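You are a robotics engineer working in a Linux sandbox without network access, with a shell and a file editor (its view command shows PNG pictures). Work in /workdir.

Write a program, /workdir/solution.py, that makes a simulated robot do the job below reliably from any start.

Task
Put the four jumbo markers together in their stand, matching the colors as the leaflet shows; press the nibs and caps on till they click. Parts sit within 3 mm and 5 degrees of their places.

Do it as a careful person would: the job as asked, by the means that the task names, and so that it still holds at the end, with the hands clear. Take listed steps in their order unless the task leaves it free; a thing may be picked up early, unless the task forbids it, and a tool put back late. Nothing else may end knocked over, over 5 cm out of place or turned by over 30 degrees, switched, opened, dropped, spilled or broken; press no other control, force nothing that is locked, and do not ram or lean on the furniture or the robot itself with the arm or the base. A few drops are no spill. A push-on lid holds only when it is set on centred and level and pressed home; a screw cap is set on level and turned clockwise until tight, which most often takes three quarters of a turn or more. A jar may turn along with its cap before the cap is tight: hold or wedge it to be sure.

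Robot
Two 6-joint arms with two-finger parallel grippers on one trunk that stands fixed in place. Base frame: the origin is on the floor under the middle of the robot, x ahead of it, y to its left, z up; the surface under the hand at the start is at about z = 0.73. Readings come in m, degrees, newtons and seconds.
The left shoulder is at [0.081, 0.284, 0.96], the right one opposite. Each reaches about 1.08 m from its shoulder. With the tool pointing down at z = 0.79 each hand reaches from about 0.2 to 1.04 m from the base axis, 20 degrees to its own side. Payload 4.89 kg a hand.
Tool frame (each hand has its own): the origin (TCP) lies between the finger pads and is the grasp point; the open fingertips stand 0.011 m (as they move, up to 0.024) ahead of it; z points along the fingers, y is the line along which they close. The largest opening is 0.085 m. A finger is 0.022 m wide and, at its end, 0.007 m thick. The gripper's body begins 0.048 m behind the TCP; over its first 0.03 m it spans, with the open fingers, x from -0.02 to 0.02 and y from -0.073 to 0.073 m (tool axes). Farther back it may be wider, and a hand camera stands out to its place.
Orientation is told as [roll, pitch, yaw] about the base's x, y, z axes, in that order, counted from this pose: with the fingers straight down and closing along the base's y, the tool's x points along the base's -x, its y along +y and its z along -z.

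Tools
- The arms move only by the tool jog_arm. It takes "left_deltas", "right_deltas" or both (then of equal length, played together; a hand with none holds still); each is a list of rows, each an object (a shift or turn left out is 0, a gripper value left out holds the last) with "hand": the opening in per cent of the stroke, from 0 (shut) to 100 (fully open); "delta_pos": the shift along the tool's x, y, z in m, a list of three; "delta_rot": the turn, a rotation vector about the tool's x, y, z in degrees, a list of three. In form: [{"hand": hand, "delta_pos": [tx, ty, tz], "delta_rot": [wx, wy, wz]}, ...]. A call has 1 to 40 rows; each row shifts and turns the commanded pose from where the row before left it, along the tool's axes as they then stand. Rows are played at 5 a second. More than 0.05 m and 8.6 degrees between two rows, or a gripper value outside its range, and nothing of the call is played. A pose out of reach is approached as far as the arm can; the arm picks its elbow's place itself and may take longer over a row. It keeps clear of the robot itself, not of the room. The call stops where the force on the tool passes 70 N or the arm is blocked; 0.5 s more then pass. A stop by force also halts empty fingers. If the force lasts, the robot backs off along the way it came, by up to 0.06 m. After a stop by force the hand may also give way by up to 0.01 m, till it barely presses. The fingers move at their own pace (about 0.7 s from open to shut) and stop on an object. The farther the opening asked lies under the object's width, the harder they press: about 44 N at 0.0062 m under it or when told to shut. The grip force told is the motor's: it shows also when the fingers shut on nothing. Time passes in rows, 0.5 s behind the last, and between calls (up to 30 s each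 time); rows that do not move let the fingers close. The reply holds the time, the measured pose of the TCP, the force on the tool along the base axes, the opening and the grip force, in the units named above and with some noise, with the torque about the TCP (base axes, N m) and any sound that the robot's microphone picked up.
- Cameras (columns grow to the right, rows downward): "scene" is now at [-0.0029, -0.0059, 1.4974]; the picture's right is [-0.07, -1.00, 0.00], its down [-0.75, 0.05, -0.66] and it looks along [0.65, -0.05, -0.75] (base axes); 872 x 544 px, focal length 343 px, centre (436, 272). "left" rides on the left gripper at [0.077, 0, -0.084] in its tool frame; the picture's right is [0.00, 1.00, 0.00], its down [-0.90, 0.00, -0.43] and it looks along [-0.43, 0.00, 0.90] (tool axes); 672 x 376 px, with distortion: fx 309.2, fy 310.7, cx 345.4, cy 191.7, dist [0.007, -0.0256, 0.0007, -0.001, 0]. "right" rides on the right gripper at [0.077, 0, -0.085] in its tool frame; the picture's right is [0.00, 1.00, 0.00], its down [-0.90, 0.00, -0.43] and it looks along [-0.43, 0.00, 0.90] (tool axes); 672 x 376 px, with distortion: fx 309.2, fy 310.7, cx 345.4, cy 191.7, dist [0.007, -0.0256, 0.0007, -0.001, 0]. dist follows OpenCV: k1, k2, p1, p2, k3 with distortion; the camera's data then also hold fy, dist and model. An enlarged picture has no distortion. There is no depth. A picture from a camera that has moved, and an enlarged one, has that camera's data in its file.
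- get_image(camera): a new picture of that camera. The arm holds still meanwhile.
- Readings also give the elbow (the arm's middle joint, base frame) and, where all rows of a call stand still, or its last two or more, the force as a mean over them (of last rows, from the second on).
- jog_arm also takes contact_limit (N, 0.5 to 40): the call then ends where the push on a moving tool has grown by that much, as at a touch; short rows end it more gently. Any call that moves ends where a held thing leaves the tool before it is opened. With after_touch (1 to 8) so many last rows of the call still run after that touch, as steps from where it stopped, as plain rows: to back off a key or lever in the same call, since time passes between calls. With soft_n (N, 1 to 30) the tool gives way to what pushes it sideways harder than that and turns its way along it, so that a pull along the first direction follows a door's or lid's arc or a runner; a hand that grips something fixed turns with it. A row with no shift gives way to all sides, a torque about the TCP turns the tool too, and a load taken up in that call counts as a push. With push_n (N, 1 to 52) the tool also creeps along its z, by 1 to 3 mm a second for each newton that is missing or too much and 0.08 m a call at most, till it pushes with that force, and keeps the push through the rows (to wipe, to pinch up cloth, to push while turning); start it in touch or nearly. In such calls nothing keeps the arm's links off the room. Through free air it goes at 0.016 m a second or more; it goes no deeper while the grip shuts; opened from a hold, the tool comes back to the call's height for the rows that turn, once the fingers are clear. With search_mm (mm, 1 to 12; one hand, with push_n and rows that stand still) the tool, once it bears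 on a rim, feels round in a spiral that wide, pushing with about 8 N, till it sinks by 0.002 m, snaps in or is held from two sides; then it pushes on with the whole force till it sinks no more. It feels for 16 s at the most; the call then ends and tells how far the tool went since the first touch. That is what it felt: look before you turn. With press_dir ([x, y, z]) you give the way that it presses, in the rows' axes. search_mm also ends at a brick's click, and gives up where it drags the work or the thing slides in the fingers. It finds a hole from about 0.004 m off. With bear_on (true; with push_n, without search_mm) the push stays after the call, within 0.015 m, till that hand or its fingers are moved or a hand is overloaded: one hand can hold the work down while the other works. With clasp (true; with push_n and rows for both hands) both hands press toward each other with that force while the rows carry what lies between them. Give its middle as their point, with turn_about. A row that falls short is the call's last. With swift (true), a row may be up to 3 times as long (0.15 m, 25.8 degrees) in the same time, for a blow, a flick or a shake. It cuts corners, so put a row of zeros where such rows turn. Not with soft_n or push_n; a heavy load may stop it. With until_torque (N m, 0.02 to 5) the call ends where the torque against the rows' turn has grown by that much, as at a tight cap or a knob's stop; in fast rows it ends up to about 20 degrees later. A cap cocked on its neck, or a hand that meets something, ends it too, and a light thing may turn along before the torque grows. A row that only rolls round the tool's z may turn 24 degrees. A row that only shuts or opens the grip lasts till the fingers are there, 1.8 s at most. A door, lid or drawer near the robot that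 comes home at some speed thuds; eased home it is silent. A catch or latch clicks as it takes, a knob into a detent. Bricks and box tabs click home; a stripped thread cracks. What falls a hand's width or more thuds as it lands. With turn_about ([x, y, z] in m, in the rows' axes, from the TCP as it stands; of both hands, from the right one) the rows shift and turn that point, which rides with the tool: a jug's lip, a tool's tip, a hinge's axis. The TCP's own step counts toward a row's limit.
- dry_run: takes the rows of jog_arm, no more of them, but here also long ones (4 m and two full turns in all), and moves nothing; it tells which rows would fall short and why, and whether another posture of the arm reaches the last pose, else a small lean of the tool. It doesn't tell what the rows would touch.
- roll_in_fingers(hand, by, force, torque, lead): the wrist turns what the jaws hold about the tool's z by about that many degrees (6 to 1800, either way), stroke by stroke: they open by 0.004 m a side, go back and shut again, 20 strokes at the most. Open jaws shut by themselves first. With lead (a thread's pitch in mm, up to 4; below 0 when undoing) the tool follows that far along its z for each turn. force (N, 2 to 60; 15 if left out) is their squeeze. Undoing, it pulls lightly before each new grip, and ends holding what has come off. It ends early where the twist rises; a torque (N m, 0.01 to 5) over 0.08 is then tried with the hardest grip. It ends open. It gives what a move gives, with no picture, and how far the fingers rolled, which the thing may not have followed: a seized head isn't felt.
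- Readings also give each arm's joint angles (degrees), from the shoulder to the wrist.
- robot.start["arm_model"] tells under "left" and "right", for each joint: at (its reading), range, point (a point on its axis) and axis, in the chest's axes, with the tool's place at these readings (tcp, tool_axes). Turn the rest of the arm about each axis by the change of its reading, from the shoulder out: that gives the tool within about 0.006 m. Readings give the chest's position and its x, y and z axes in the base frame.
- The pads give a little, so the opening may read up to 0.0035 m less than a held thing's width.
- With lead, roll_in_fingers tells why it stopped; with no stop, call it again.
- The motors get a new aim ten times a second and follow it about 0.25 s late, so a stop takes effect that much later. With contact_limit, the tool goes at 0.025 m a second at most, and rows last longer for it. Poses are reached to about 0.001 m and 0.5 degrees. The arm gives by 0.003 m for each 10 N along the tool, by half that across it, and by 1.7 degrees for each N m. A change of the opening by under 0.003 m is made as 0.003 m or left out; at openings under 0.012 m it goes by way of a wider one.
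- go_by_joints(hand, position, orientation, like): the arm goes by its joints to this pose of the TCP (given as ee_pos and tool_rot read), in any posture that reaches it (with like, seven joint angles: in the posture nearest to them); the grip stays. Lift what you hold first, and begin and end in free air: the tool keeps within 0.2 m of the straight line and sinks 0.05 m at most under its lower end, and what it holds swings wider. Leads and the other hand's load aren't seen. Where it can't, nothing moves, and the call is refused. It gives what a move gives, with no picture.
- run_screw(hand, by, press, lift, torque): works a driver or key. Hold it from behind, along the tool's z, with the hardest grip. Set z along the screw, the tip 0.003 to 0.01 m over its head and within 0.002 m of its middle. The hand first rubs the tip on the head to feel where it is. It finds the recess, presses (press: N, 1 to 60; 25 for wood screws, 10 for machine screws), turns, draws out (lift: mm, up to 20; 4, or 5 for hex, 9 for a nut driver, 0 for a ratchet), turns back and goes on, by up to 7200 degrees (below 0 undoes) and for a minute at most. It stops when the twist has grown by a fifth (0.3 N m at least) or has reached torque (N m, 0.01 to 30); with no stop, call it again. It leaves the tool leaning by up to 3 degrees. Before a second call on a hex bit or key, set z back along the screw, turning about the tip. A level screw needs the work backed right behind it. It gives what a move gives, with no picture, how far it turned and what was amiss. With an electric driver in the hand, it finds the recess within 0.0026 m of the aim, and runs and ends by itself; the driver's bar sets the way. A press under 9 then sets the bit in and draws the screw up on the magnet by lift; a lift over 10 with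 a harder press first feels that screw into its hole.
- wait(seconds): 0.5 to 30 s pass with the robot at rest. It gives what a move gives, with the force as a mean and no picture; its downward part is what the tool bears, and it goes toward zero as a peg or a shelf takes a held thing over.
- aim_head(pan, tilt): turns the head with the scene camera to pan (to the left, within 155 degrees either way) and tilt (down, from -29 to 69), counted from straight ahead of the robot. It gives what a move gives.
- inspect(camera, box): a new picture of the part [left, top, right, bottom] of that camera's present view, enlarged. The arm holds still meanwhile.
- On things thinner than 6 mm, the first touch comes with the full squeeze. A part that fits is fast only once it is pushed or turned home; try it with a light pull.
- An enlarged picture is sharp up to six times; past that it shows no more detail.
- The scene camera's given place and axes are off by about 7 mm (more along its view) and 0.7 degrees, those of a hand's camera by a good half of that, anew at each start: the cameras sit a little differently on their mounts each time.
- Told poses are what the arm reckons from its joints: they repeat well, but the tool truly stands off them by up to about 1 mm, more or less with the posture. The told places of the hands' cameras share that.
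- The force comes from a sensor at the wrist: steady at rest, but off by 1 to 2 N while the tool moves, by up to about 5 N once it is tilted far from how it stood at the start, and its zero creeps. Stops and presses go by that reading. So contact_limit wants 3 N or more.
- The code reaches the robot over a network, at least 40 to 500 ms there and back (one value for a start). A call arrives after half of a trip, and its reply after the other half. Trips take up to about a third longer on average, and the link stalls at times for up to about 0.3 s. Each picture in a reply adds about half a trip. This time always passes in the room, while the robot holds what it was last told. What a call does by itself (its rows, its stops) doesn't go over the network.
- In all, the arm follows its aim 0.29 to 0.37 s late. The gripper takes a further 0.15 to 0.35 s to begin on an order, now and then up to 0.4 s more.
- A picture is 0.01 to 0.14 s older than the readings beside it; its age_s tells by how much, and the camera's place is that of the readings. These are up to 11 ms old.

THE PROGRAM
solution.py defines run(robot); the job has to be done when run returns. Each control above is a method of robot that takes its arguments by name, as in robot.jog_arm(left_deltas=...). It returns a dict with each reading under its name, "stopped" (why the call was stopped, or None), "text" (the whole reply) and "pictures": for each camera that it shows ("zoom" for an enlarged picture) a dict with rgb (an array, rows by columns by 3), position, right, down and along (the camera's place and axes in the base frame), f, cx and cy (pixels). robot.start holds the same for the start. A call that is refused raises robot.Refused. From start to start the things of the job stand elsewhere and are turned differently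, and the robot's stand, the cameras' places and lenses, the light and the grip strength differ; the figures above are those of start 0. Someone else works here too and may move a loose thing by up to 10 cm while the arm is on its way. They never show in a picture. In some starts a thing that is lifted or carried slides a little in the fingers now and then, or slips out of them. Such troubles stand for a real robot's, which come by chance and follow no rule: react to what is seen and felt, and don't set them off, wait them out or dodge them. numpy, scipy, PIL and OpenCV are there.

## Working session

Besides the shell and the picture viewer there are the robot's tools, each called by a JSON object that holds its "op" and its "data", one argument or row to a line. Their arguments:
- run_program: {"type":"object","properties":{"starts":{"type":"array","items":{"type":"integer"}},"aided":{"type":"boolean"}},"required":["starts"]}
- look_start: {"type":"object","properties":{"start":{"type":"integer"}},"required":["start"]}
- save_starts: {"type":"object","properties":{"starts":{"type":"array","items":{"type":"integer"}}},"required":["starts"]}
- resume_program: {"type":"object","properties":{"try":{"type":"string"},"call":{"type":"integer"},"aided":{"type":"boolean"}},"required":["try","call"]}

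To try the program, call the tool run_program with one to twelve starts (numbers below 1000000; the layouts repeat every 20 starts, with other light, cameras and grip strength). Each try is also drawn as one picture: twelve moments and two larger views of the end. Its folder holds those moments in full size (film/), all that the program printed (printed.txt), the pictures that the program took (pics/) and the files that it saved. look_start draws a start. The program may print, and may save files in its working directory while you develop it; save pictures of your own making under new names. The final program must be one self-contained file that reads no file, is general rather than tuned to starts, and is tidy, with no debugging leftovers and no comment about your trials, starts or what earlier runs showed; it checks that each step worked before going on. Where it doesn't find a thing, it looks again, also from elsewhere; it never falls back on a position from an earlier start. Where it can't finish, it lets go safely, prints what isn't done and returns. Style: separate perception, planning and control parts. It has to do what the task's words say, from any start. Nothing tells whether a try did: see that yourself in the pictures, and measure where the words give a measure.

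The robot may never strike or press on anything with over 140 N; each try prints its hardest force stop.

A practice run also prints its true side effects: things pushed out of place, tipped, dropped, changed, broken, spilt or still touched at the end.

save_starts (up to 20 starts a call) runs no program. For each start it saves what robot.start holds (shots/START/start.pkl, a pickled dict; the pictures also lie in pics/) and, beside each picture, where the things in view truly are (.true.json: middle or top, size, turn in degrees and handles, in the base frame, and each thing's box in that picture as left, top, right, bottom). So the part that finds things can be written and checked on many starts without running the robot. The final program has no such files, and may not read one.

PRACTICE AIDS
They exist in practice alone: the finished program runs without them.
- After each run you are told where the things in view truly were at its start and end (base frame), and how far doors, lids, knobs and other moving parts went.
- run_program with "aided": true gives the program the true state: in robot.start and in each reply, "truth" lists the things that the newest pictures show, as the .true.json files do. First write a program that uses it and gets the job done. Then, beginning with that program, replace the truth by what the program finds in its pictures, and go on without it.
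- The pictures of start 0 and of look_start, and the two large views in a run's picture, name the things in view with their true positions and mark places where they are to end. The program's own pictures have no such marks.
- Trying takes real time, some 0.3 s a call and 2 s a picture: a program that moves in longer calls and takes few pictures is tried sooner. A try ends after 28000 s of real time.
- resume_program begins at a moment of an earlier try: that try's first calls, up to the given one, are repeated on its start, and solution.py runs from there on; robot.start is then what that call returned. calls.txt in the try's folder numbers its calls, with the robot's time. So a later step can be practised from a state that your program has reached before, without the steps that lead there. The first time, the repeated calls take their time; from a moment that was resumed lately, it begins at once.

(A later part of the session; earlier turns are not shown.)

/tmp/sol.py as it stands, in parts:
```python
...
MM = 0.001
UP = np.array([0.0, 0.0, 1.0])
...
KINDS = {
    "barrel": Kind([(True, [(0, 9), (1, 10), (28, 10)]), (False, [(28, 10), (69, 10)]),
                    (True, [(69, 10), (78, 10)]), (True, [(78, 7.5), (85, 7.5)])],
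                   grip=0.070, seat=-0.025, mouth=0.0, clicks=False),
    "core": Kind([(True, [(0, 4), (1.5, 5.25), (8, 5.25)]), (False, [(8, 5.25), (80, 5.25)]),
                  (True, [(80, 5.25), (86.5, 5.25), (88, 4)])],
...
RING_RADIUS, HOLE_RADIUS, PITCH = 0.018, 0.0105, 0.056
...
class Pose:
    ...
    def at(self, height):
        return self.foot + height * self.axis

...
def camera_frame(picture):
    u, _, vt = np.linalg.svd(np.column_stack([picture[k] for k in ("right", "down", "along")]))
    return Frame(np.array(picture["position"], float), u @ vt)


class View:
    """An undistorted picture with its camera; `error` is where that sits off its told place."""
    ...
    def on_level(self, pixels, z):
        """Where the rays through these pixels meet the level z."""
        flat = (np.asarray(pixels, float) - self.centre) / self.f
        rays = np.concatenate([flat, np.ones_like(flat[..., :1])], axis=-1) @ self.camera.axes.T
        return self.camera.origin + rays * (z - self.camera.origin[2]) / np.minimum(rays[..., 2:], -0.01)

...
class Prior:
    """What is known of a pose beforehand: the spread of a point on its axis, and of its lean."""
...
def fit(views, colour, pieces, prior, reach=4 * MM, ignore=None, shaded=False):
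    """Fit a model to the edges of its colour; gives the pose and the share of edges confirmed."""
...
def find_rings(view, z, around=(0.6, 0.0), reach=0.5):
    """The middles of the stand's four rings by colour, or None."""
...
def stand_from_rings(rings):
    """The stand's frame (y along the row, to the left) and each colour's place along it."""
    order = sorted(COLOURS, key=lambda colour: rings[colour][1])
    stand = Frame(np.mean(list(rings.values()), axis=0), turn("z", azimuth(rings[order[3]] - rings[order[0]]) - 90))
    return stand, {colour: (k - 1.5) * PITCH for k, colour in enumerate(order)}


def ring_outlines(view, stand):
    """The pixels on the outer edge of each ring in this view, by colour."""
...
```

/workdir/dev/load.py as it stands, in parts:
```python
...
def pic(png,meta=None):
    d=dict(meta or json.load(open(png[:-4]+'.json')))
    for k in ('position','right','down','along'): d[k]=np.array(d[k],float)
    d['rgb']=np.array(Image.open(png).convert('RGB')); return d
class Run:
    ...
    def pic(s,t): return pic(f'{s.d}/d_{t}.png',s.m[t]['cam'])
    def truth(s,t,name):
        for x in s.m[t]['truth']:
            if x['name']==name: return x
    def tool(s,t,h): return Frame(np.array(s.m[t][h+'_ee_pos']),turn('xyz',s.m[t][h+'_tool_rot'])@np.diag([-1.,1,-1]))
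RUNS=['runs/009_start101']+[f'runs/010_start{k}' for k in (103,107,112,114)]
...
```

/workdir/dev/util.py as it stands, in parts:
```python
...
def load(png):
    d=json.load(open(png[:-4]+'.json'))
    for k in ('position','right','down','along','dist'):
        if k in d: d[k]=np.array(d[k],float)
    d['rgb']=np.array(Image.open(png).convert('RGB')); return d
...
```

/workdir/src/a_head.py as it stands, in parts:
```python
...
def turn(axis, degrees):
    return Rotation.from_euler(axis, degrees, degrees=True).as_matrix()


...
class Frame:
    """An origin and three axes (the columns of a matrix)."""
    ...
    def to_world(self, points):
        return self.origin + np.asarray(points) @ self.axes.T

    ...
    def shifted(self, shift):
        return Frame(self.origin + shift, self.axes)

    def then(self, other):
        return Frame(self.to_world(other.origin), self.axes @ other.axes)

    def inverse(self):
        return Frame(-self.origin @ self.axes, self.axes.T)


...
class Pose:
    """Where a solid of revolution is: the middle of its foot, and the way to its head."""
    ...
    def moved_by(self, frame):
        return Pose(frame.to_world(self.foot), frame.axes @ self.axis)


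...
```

View /tmp/m.png

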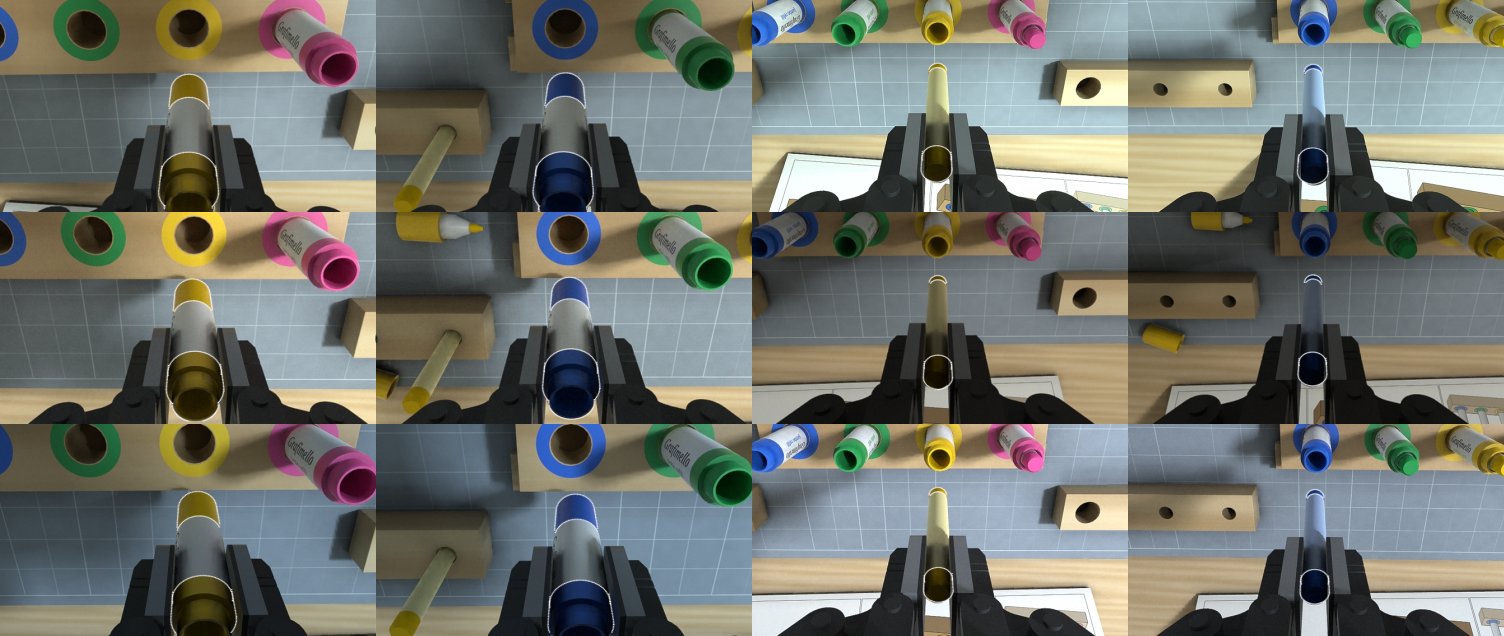

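```bash
cd /workdir && cat > dev/t6.py <<'E'
from load import *
import pickle
def cal(S,stand,slots,sig,free=()):
    n=len(S)
    def unpack(x):
        return Frame(x[:3]*MM,Rotation.from_rotvec(x[3:6],degrees=True).as_matrix()),Frame(stand.origin+x[6:9]*MM,turn('z',x[9])@stand.axes)
    def mis(x):
        e,g=unpack(x); parts=[x[:3]/3,x[3:6]/0.4,(x[13:].reshape(-1,3)/np.array(sig)[:,None]).ravel(),x[11:13]/np.array([0.3 if k in free else 1e-3 for k in (0,1)])]
        for (v,o),d in zip(S,x[13:].reshape(-1,3)):
            v.camera=camera_frame(v.picture).then(e).shifted(d*MM); v.f=v.picture['f']*(1+x[11]/100)
            for c,px in o.items():
                px=v.centre+(px-v.centre)*[1,1+x[12]/100]
                parts.append(((np.linalg.norm(v.on_level(px,g.origin[2])-g.to_world([0,slots[c],0]),axis=1)-RING_RADIUS)/MM-x[10])*1.5)
        return np.concatenate(parts)
    r=least_squares(mis,np.zeros(13+3*n)); r=least_squares(mis,r.x,loss='cauchy',f_scale=1.0)
    return (*unpack(r.x),r.x,np.median(abs(r.fun))/1.5)
for d in RUNS:
    R=Run(d); st,sl=stand_from_rings(find_rings(View(R.pic('scene')),0.777)); yb=np.array(R.truth('scene','yellow jumbo barrel')['centre'])-[0.07,0.161,0.012]
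    for h,up in (('left','barrel'),('right','core')):
        S=[]
        for k in range(4):
            v=View(R.pic(f'{h}_cal{k}')); S.append((v,ring_outlines(v,st)))
        for sig,free in (([.01,1,.01,1],()),([.01,1,.01,1],(0,1))):
            e,s2,x,res=cal(S,st,sl,sig,free); ys=[]
            for c in ('yellow','blue'):
                t=f'{c}_{up}_H'; v=View(R.pic(t),e); T=R.tool(t,h); K=KINDS[up]; z={'barrel':0.075,'core':0.088}[up]
                p,sh=fit([v],c,K.pieces,Prior(Pose(np.array([0,0,z]),-UP).moved_by(T),(1,3,1),(1,1,1),z-0.01,T.axes)); ys.append(p.moved_by(T.inverse()).at(z-0.01)*1000-[0,0,10])
            print(d[-3:],h[0],'e',x[:6],'st',(s2.origin-yb)*1000,'f',x[11:13],'tilt',x[16:19],x[22:25],'held',np.mean(ys,0),round(res,2))
E
python dev/t6.py; python - <<'E'
import json
m=json.load(open('/workdir/runs/009_start101/meta.json'))
print({k:round(v['cam']['age_s'],2) for k,v in m.items() if 'cal' in k}); print(m['left_cal0']['cam'])
E
```

```text
101 l e [ 1.12 -0.52  0.11  0.7  -0.36 -0.03] st [0.32 2.11 0.84] f [-0. -0.] tilt [-0.16  0.28  0.28] [-0.16 -0.1  -0.06] held [-1.73  1.51  0.09] 0.05
101 l e [ 1.13 -0.74  0.25  0.66 -0.36 -0.03] st [0.32 2.11 0.8 ] f [-0.08 -0.09] tilt [-0.07  0.28  0.21] [-0.15 -0.1  -0.18] held [-1.56  1.5   0.12] 0.05
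101 r e [-0.25  2.79  1.11  0.31  0.52 -0.31] st [-0.29  1.97 -0.52] f [-0. -0.] tilt [ 0.05  0.04 -0.  ] [ 0.06 -0.35  0.13] held [0.06 1.74 0.09] 0.05
101 r e [-0.25  2.71  1.33  0.3   0.52 -0.31] st [-0.29  1.97 -0.53] f [-0.09 -0.03] tilt [ 0.09  0.04 -0.02] [ 0.05 -0.35  0.08] held [0.13 1.79 0.15] 0.05
103 l e [-2.24  3.28 -2.76  0.82 -0.09  0.2 ] st [-0.69 -0.8   0.37] f [-0. -0.] tilt [-0.07 -0.11 -0.04] [ 0.26  0.35 -0.17] held [-0.7  -1.1   1.48] 0.04
103 l e [-2.23  2.94 -2.24  0.77 -0.09  0.2 ] st [-0.69 -0.81  0.26] f [-0.21 -0.12] tilt [ 0.04 -0.11 -0.15] [ 0.28  0.35 -0.36] held [-0.52 -1.13  1.74] 0.04
103 r e [ 1.11  2.41 -5.75  0.16 -0.07  0.32] st [-0.5  -2.27 -1.08] f [-0. -0.] tilt [-0.07 -0.3   0.29] [ 0.43  0.45 -0.03] held [ 0.79 -1.95  0.49] 0.05
103 r e [ 1.1   2.29 -5.54  0.15 -0.07  0.32] st [-0.51 -2.27 -1.11] f [-0.08 -0.04] tilt [-0.03 -0.3   0.25] [ 0.44  0.45 -0.1 ] held [ 0.84 -1.99  0.62] 0.05
107 l e [-4.36  1.24  9.74  0.52  0.2   0.25] st [-1.   -0.99  0.75] f [-0. -0.] tilt [0.05 0.14 0.24] [ 0.01  0.21 -0.27] held [-1.27 -0.61 -0.51] 0.03
107 l e [-4.35  1.08 10.03  0.5   0.2   0.25] st [-1.01 -0.99  0.69] f [-0.12 -0.06] tilt [0.1  0.15 0.19] [ 0.02  0.21 -0.37] held [-1.21 -0.63 -0.34] 0.03
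107 r e [ 0.39  2.57 -4.07  0.44 -0.08 -0.2 ] st [-0.57 -2.5  -0.74] f [-0. -0.] tilt [-0.34  0.    0.17] [ 0.07 -0.05 -0.22] held [ 0.63 -1.52  0.29] 0.04
107 r e [ 0.38  2.53 -3.65  0.43 -0.08 -0.2 ] st [-0.57 -2.5  -0.76] f [-0.15 -0.01] tilt [-0.33  0.    0.15] [ 0.08 -0.04 -0.25] held [ 0.72 -1.45  0.4 ] 0.04
112 l e [ 2.01  2.15  1.67  0.37 -0.06  0.17] st [1.32 0.99 0.6 ] f [-0. -0.] tilt [ 0.43  0.07 -0.06] [0.38 0.07 0.2 ] held [-2.11  1.1  -0.35] 0.04
112 l e [ 2.01  1.98  1.85  0.34 -0.06  0.17] st [1.32 0.99 0.59] f [-0.1  -0.07] tilt [ 0.53  0.07 -0.12] [0.37 0.07 0.09] held [-1.99  1.11 -0.3 ] 0.04
112 r e [ 1.7  -1.96 -0.89  0.22 -0.08 -0.15] st [-0.23  1.57 -0.34] f [-0.  0.] tilt [ 0.15 -0.08 -0.09] [0.2 0.1 0.1] held [-0.37  0.95 -0.27] 0.04
112 r e [ 1.7  -1.84 -0.54  0.24 -0.08 -0.15] st [-0.23  1.57 -0.28] f [-0.12  0.04] tilt [ 0.16 -0.08 -0.06] [0.18 0.1  0.13] held [-0.26  1.03 -0.34] 0.04
114 l e [-1.31 -0.64 -3.92  0.05 -0.09 -0.27] st [-0.81  0.87  0.45] f [-0. -0.] tilt [-0.07  0.3  -0.2 ] [ 0.01 -0.13 -0.3 ] held [-0.91  0.84  0.75] 0.04
114 l e [-1.25 -0.92 -3.43  0.01 -0.1  -0.27] st [-0.81  0.87  0.33] f [-0.18 -0.09] tilt [ 0.    0.3  -0.29] [ 0.06 -0.15 -0.39] held [-0.78  0.85  1.02] 0.04
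114 r e [ 1.45  1.66  1.43  0.38 -0.37 -0.38] st [-1.    0.34 -0.54] f [-0. -0.] tilt [ 0.4  -0.18 -0.38] [ 0.14 -0.03 -0.13] held [ 0.6  -0.    0.36] 0.04
114 r e [ 1.44  1.65  1.54  0.37 -0.37 -0.38] st [-1.    0.34 -0.54] f [-0.04 -0.01] tilt [ 0.42 -0.18 -0.38] [ 0.14 -0.03 -0.14] held [0.53 0.3  0.37] 0.04
{'left_cal0': 0.05, 'left_cal1': 0.05, 'left_cal2': 0.04, 'left_cal3': 0.04, 'right_cal0': 0.06, 'right_cal1': 0.04, 'right_cal2': 0.04, 'right_cal3': 0.04}
{'position': [0.4597, -0.2366, 1.0574], 'right': [-0.8656, 0.5007, -0.0012], 'down': [0.4513, 0.7814, 0.431], 'along': [0.2168, 0.3725, -0.9024], 'f': 499.5, 'cx': 338.2, 'cy': 229.3, 'age_s': 0.046}
```

```bash
cd /workdir && cat > dev/t7.py <<'E'
from load import *
for d in RUNS[:3]:
    R=Run(d)
    for h,tags in (('left',['left_cal0','left_cal1','left_cal2','left_cal3','yellow_nib_A','blue_nib_B','pink_barrel_C','pink_barrel_H']),('right',['right_cal0','right_cal2','blue_cap_B','pink_core_H'])):
        for t in tags:
            T=R.tool(t,h); C=camera_frame(R.pic(t)); M=T.inverse().then(C)
            print(d[-3:],t.ljust(14),M.origin*1000,Rotation.from_matrix(M.axes).as_euler('zxy',degrees=True),'world',(C.origin-T.to_world([0.077,0,-0.0845]))*1000)
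E
python dev/t7.py
```

```text
101 left_cal0      [ 76.05   0.17 -85.2 ] [ 90.05  -0.01 -25.53] world [0.33 0.91 0.7 ]
101 left_cal1      [ 76.69   1.15 -84.71] [ 90.09   0.01 -25.46] world [0.1  1.15 0.36]
101 left_cal2      [ 77.42   0.98 -84.97] [ 90.05   0.07 -25.39] world [0.64 0.85 0.47]
101 left_cal3      [ 76.6    0.94 -84.92] [ 89.95  -0.09 -25.48] world [0.61 0.91 0.12]
101 yellow_nib_A   [ 76.52   0.9  -85.49] [ 90.03  -0.04 -25.46] world [0.65 0.9  0.89]
101 blue_nib_B     [ 76.5    0.88 -84.67] [ 90.05  -0.06 -25.46] world [0.49 0.88 0.17]
101 pink_barrel_C  [ 76.74   0.98 -84.8 ] [ 90.09  -0.13 -25.45] world [0.26 0.98 0.3 ]
101 pink_barrel_H  [ 76.35   0.98 -85.23] [ 90.06  -0.05 -25.43] world [0.65 0.98 0.73]
101 right_cal0     [ 77.52   0.38 -84.3 ] [ 90.03  -0.06 -25.26] world [ 0.07  0.64 -0.2 ]
101 right_cal2     [ 75.56   0.79 -83.77] [ 90.06   0.   -25.58] world [ 0.03  1.64 -0.73]
101 blue_cap_B     [ 77.35   1.34 -83.86] [ 90.05  -0.12 -25.48] world [-0.35  1.34 -0.63]
101 pink_core_H    [ 76.89   1.54 -83.7 ] [ 90.03  -0.09 -25.48] world [ 0.1   1.54 -0.8 ]
103 left_cal0      [ 77.43   0.37 -84.71] [ 89.89   0.14 -25.32] world [-0.53 -0.19  0.2 ]
103 left_cal1      [ 76.84  -1.1  -85.35] [ 89.95  -0.05 -25.4 ] world [-0.43 -1.09  0.77]
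103 left_cal2      [ 76.24  -0.84 -84.83] [ 89.91  -0.01 -25.54] world [-0.34 -1.08  0.33]
103 left_cal3      [ 77.33  -0.9  -84.63] [ 89.91   0.12 -25.41] world [-0.2  -0.9   0.29]
103 yellow_nib_A   [ 77.92  -1.04 -84.66] [ 89.94   0.04 -25.54] world [-0.87 -1.04  0.32]
103 blue_nib_B     [ 76.95  -0.65 -85.41] [ 89.9    0.04 -25.4 ] world [ 0.04 -0.66  0.91]
103 pink_barrel_C  [ 77.5   -1.11 -85.19] [ 89.93  -0.   -25.46] world [-0.5 -1.1  0.7]
103 pink_barrel_H  [ 77.74  -1.24 -85.14] [ 89.92   0.02 -25.45] world [-0.75 -1.24  0.63]
103 right_cal0     [ 75.11  -1.16 -83.79] [ 90.02  -0.05 -25.39] world [-0.06 -2.23 -0.69]
103 right_cal2     [ 78.35  -0.47 -83.93] [ 89.92  -0.02 -25.38] world [-0.26 -1.41 -0.57]
103 blue_cap_B     [ 76.61  -1.54 -83.86] [ 89.94   0.01 -25.42] world [ 0.39 -1.54 -0.63]
103 pink_core_H    [ 77.14  -1.65 -84.1 ] [ 89.93   0.08 -25.45] world [-0.14 -1.65 -0.4 ]
107 left_cal0      [ 77.67   0.04 -84.8 ] [ 89.78   0.02 -25.43] world [-0.37 -0.56  0.3 ]
107 left_cal1      [ 77.18  -1.   -85.25] [ 89.98  -0.04 -25.47] world [-0.62 -1.    0.46]
107 left_cal2      [ 76.49  -1.19 -84.93] [ 89.97  -0.07 -25.52] world [-0.77 -1.04  0.43]
107 left_cal3      [ 76.61  -0.7  -84.1 ] [ 90.05   0.04 -25.37] world [ 0.1  -0.7  -0.55]
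107 yellow_nib_A   [ 77.42  -0.82 -84.52] [ 90.01   0.04 -25.54] world [-0.42 -0.82  0.09]
107 blue_nib_B     [ 77.4   -0.9  -85.47] [ 89.95   0.04 -25.44] world [-0.41 -0.89  0.97]
107 pink_barrel_C  [ 77.2   -0.65 -85.07] [ 90.     0.04 -25.5 ] world [-0.21 -0.65  0.57]
107 pink_barrel_H  [ 77.3   -0.95 -84.8 ] [ 89.99   0.04 -25.55] world [-0.3  -0.95  0.3 ]
107 right_cal0     [ 75.62  -1.21 -83.7 ] [ 90.01   0.03 -25.48] world [-0.36 -1.8  -0.8 ]
107 right_cal2     [ 78.7   -0.32 -83.74] [ 89.98  -0.09 -25.54] world [-0.57 -1.64 -0.76]
107 blue_cap_B     [ 76.76  -1.78 -83.5 ] [ 89.96   0.03 -25.41] world [ 0.24 -1.78 -1.  ]
107 pink_core_H    [ 77.44  -1.38 -83.66] [ 90.04   0.03 -25.56] world [-0.45 -1.38 -0.83]
```

```bash
cd /workdir && ls -la src dev runs && wc -l src/*.py
```

```text
dev:
total 16512
drwxr-xr-x 2 agent agent    4096 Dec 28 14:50 .
drwxr-xr-x 8 agent agent    4096 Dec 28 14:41 ..
-rw-r--r-- 1 agent agent    3005 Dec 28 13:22 ba.py
-rw-r--r-- 1 agent agent    2988 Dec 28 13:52 base.py
-rw-r--r-- 1 agent agent    1220 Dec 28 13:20 e1.py
-rw-r--r-- 1 agent agent    2866 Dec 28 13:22 e2.py
-rw-r--r-- 1 agent agent    2125 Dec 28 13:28 e3.py
-rw-r--r-- 1 agent agent    3762 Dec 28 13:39 e4.py
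-rw-r--r-- 1 agent agent    4336 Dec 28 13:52 e5.py
-rw-r--r-- 1 agent agent     773 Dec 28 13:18 layouts.py
-rw-r--r-- 1 agent agent    1599 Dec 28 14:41 load.py
-rw-r--r-- 1 agent agent 2099962 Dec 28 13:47 m.png
-rw-r--r-- 1 agent agent 1536170 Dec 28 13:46 m2.png
-rw-r--r-- 1 agent agent     560 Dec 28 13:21 mont.py
-rw-r--r-- 1 agent agent     166 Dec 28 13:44 pr.sh
-rw-r--r-- 1 agent agent     564 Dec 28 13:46 rect.py
-rw-r--r-- 1 agent agent    1207 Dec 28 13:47 room.py
-rw-r--r-- 1 agent agent 3491061 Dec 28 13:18 sheet0.png
-rw-r--r-- 1 agent agent 3142913 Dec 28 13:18 sheet1.png
-rw-r--r-- 1 agent agent 3175389 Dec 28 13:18 sheet2.png
-rw-r--r-- 1 agent agent 3350408 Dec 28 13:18 sheet3.png
-rw-r--r-- 1 agent agent    1193 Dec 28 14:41 t1.py
-rw-r--r-- 1 agent agent     751 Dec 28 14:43 t2.py
-rw-r--r-- 1 agent agent    2318 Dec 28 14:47 t3.py
-rw-r--r-- 1 agent agent    1272 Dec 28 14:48 t4.py
-rw-r--r-- 1 agent agent    2688 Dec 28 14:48 t5.py
-rw-r--r-- 1 agent agent    1931 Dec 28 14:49 t6.py
-rw-r--r-- 1 agent agent     518 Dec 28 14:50 t7.py
-rw-r--r-- 1 agent agent    1604 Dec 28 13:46 util.py

runs:
total 76
drwxr-xr-x 19 agent agent 4096 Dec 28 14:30 .
drwxr-xr-x  8 agent agent 4096 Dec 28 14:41 ..
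drwxr-xr-x  3 agent agent 4096 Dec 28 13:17 002_start1
drwxr-xr-x  4 agent agent 4096 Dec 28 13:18 003_start0
drwxr-xr-x  4 agent agent 4096 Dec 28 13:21 004_start2
drwxr-xr-x  4 agent agent 4096 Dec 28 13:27 005_start2
drwxr-xr-x  4 agent agent 4096 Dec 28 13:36 006_start2
drwxr-xr-x  4 agent agent 4096 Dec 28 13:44 007_start2
drwxr-xr-x  4 agent agent 4096 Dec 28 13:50 008_start101
drwxr-xr-x  4 agent agent 4096 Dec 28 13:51 008_start103
drwxr-xr-x  4 agent agent 4096 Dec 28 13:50 008_start107
drwxr-xr-x  4 agent agent 4096 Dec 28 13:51 008_start112
drwxr-xr-x  4 agent agent 4096 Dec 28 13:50 008_start114
drwxr-xr-x  4 agent agent 4096 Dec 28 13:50 008_start119
drwxr-xr-x  4 agent agent 4096 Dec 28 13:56 009_start101
drwxr-xr-x  4 agent agent 4096 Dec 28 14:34 010_start103
drwxr-xr-x  4 agent agent 4096 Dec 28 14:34 010_start107
drwxr-xr-x  4 agent agent 4096 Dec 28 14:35 010_start112
drwxr-xr-x  4 agent agent 4096 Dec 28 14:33 010_start114

src:
total 56
drwxr-xr-x 2 agent agent  4096 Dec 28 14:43 .
drwxr-xr-x 8 agent agent  4096 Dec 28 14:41 ..
-rw-r--r-- 1 agent agent  5804 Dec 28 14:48 a_head.py
-rw-r--r-- 1 agent agent 13143 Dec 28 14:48 b_see.py
-rw-r--r-- 1 agent agent  6510 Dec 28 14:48 c_see.py
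-rw-r--r-- 1 agent agent 16317 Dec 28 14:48 d_plan.py
  161 src/a_head.py
  262 src/b_see.py
  124 src/c_see.py
  305 src/d_plan.py
  852 total
```

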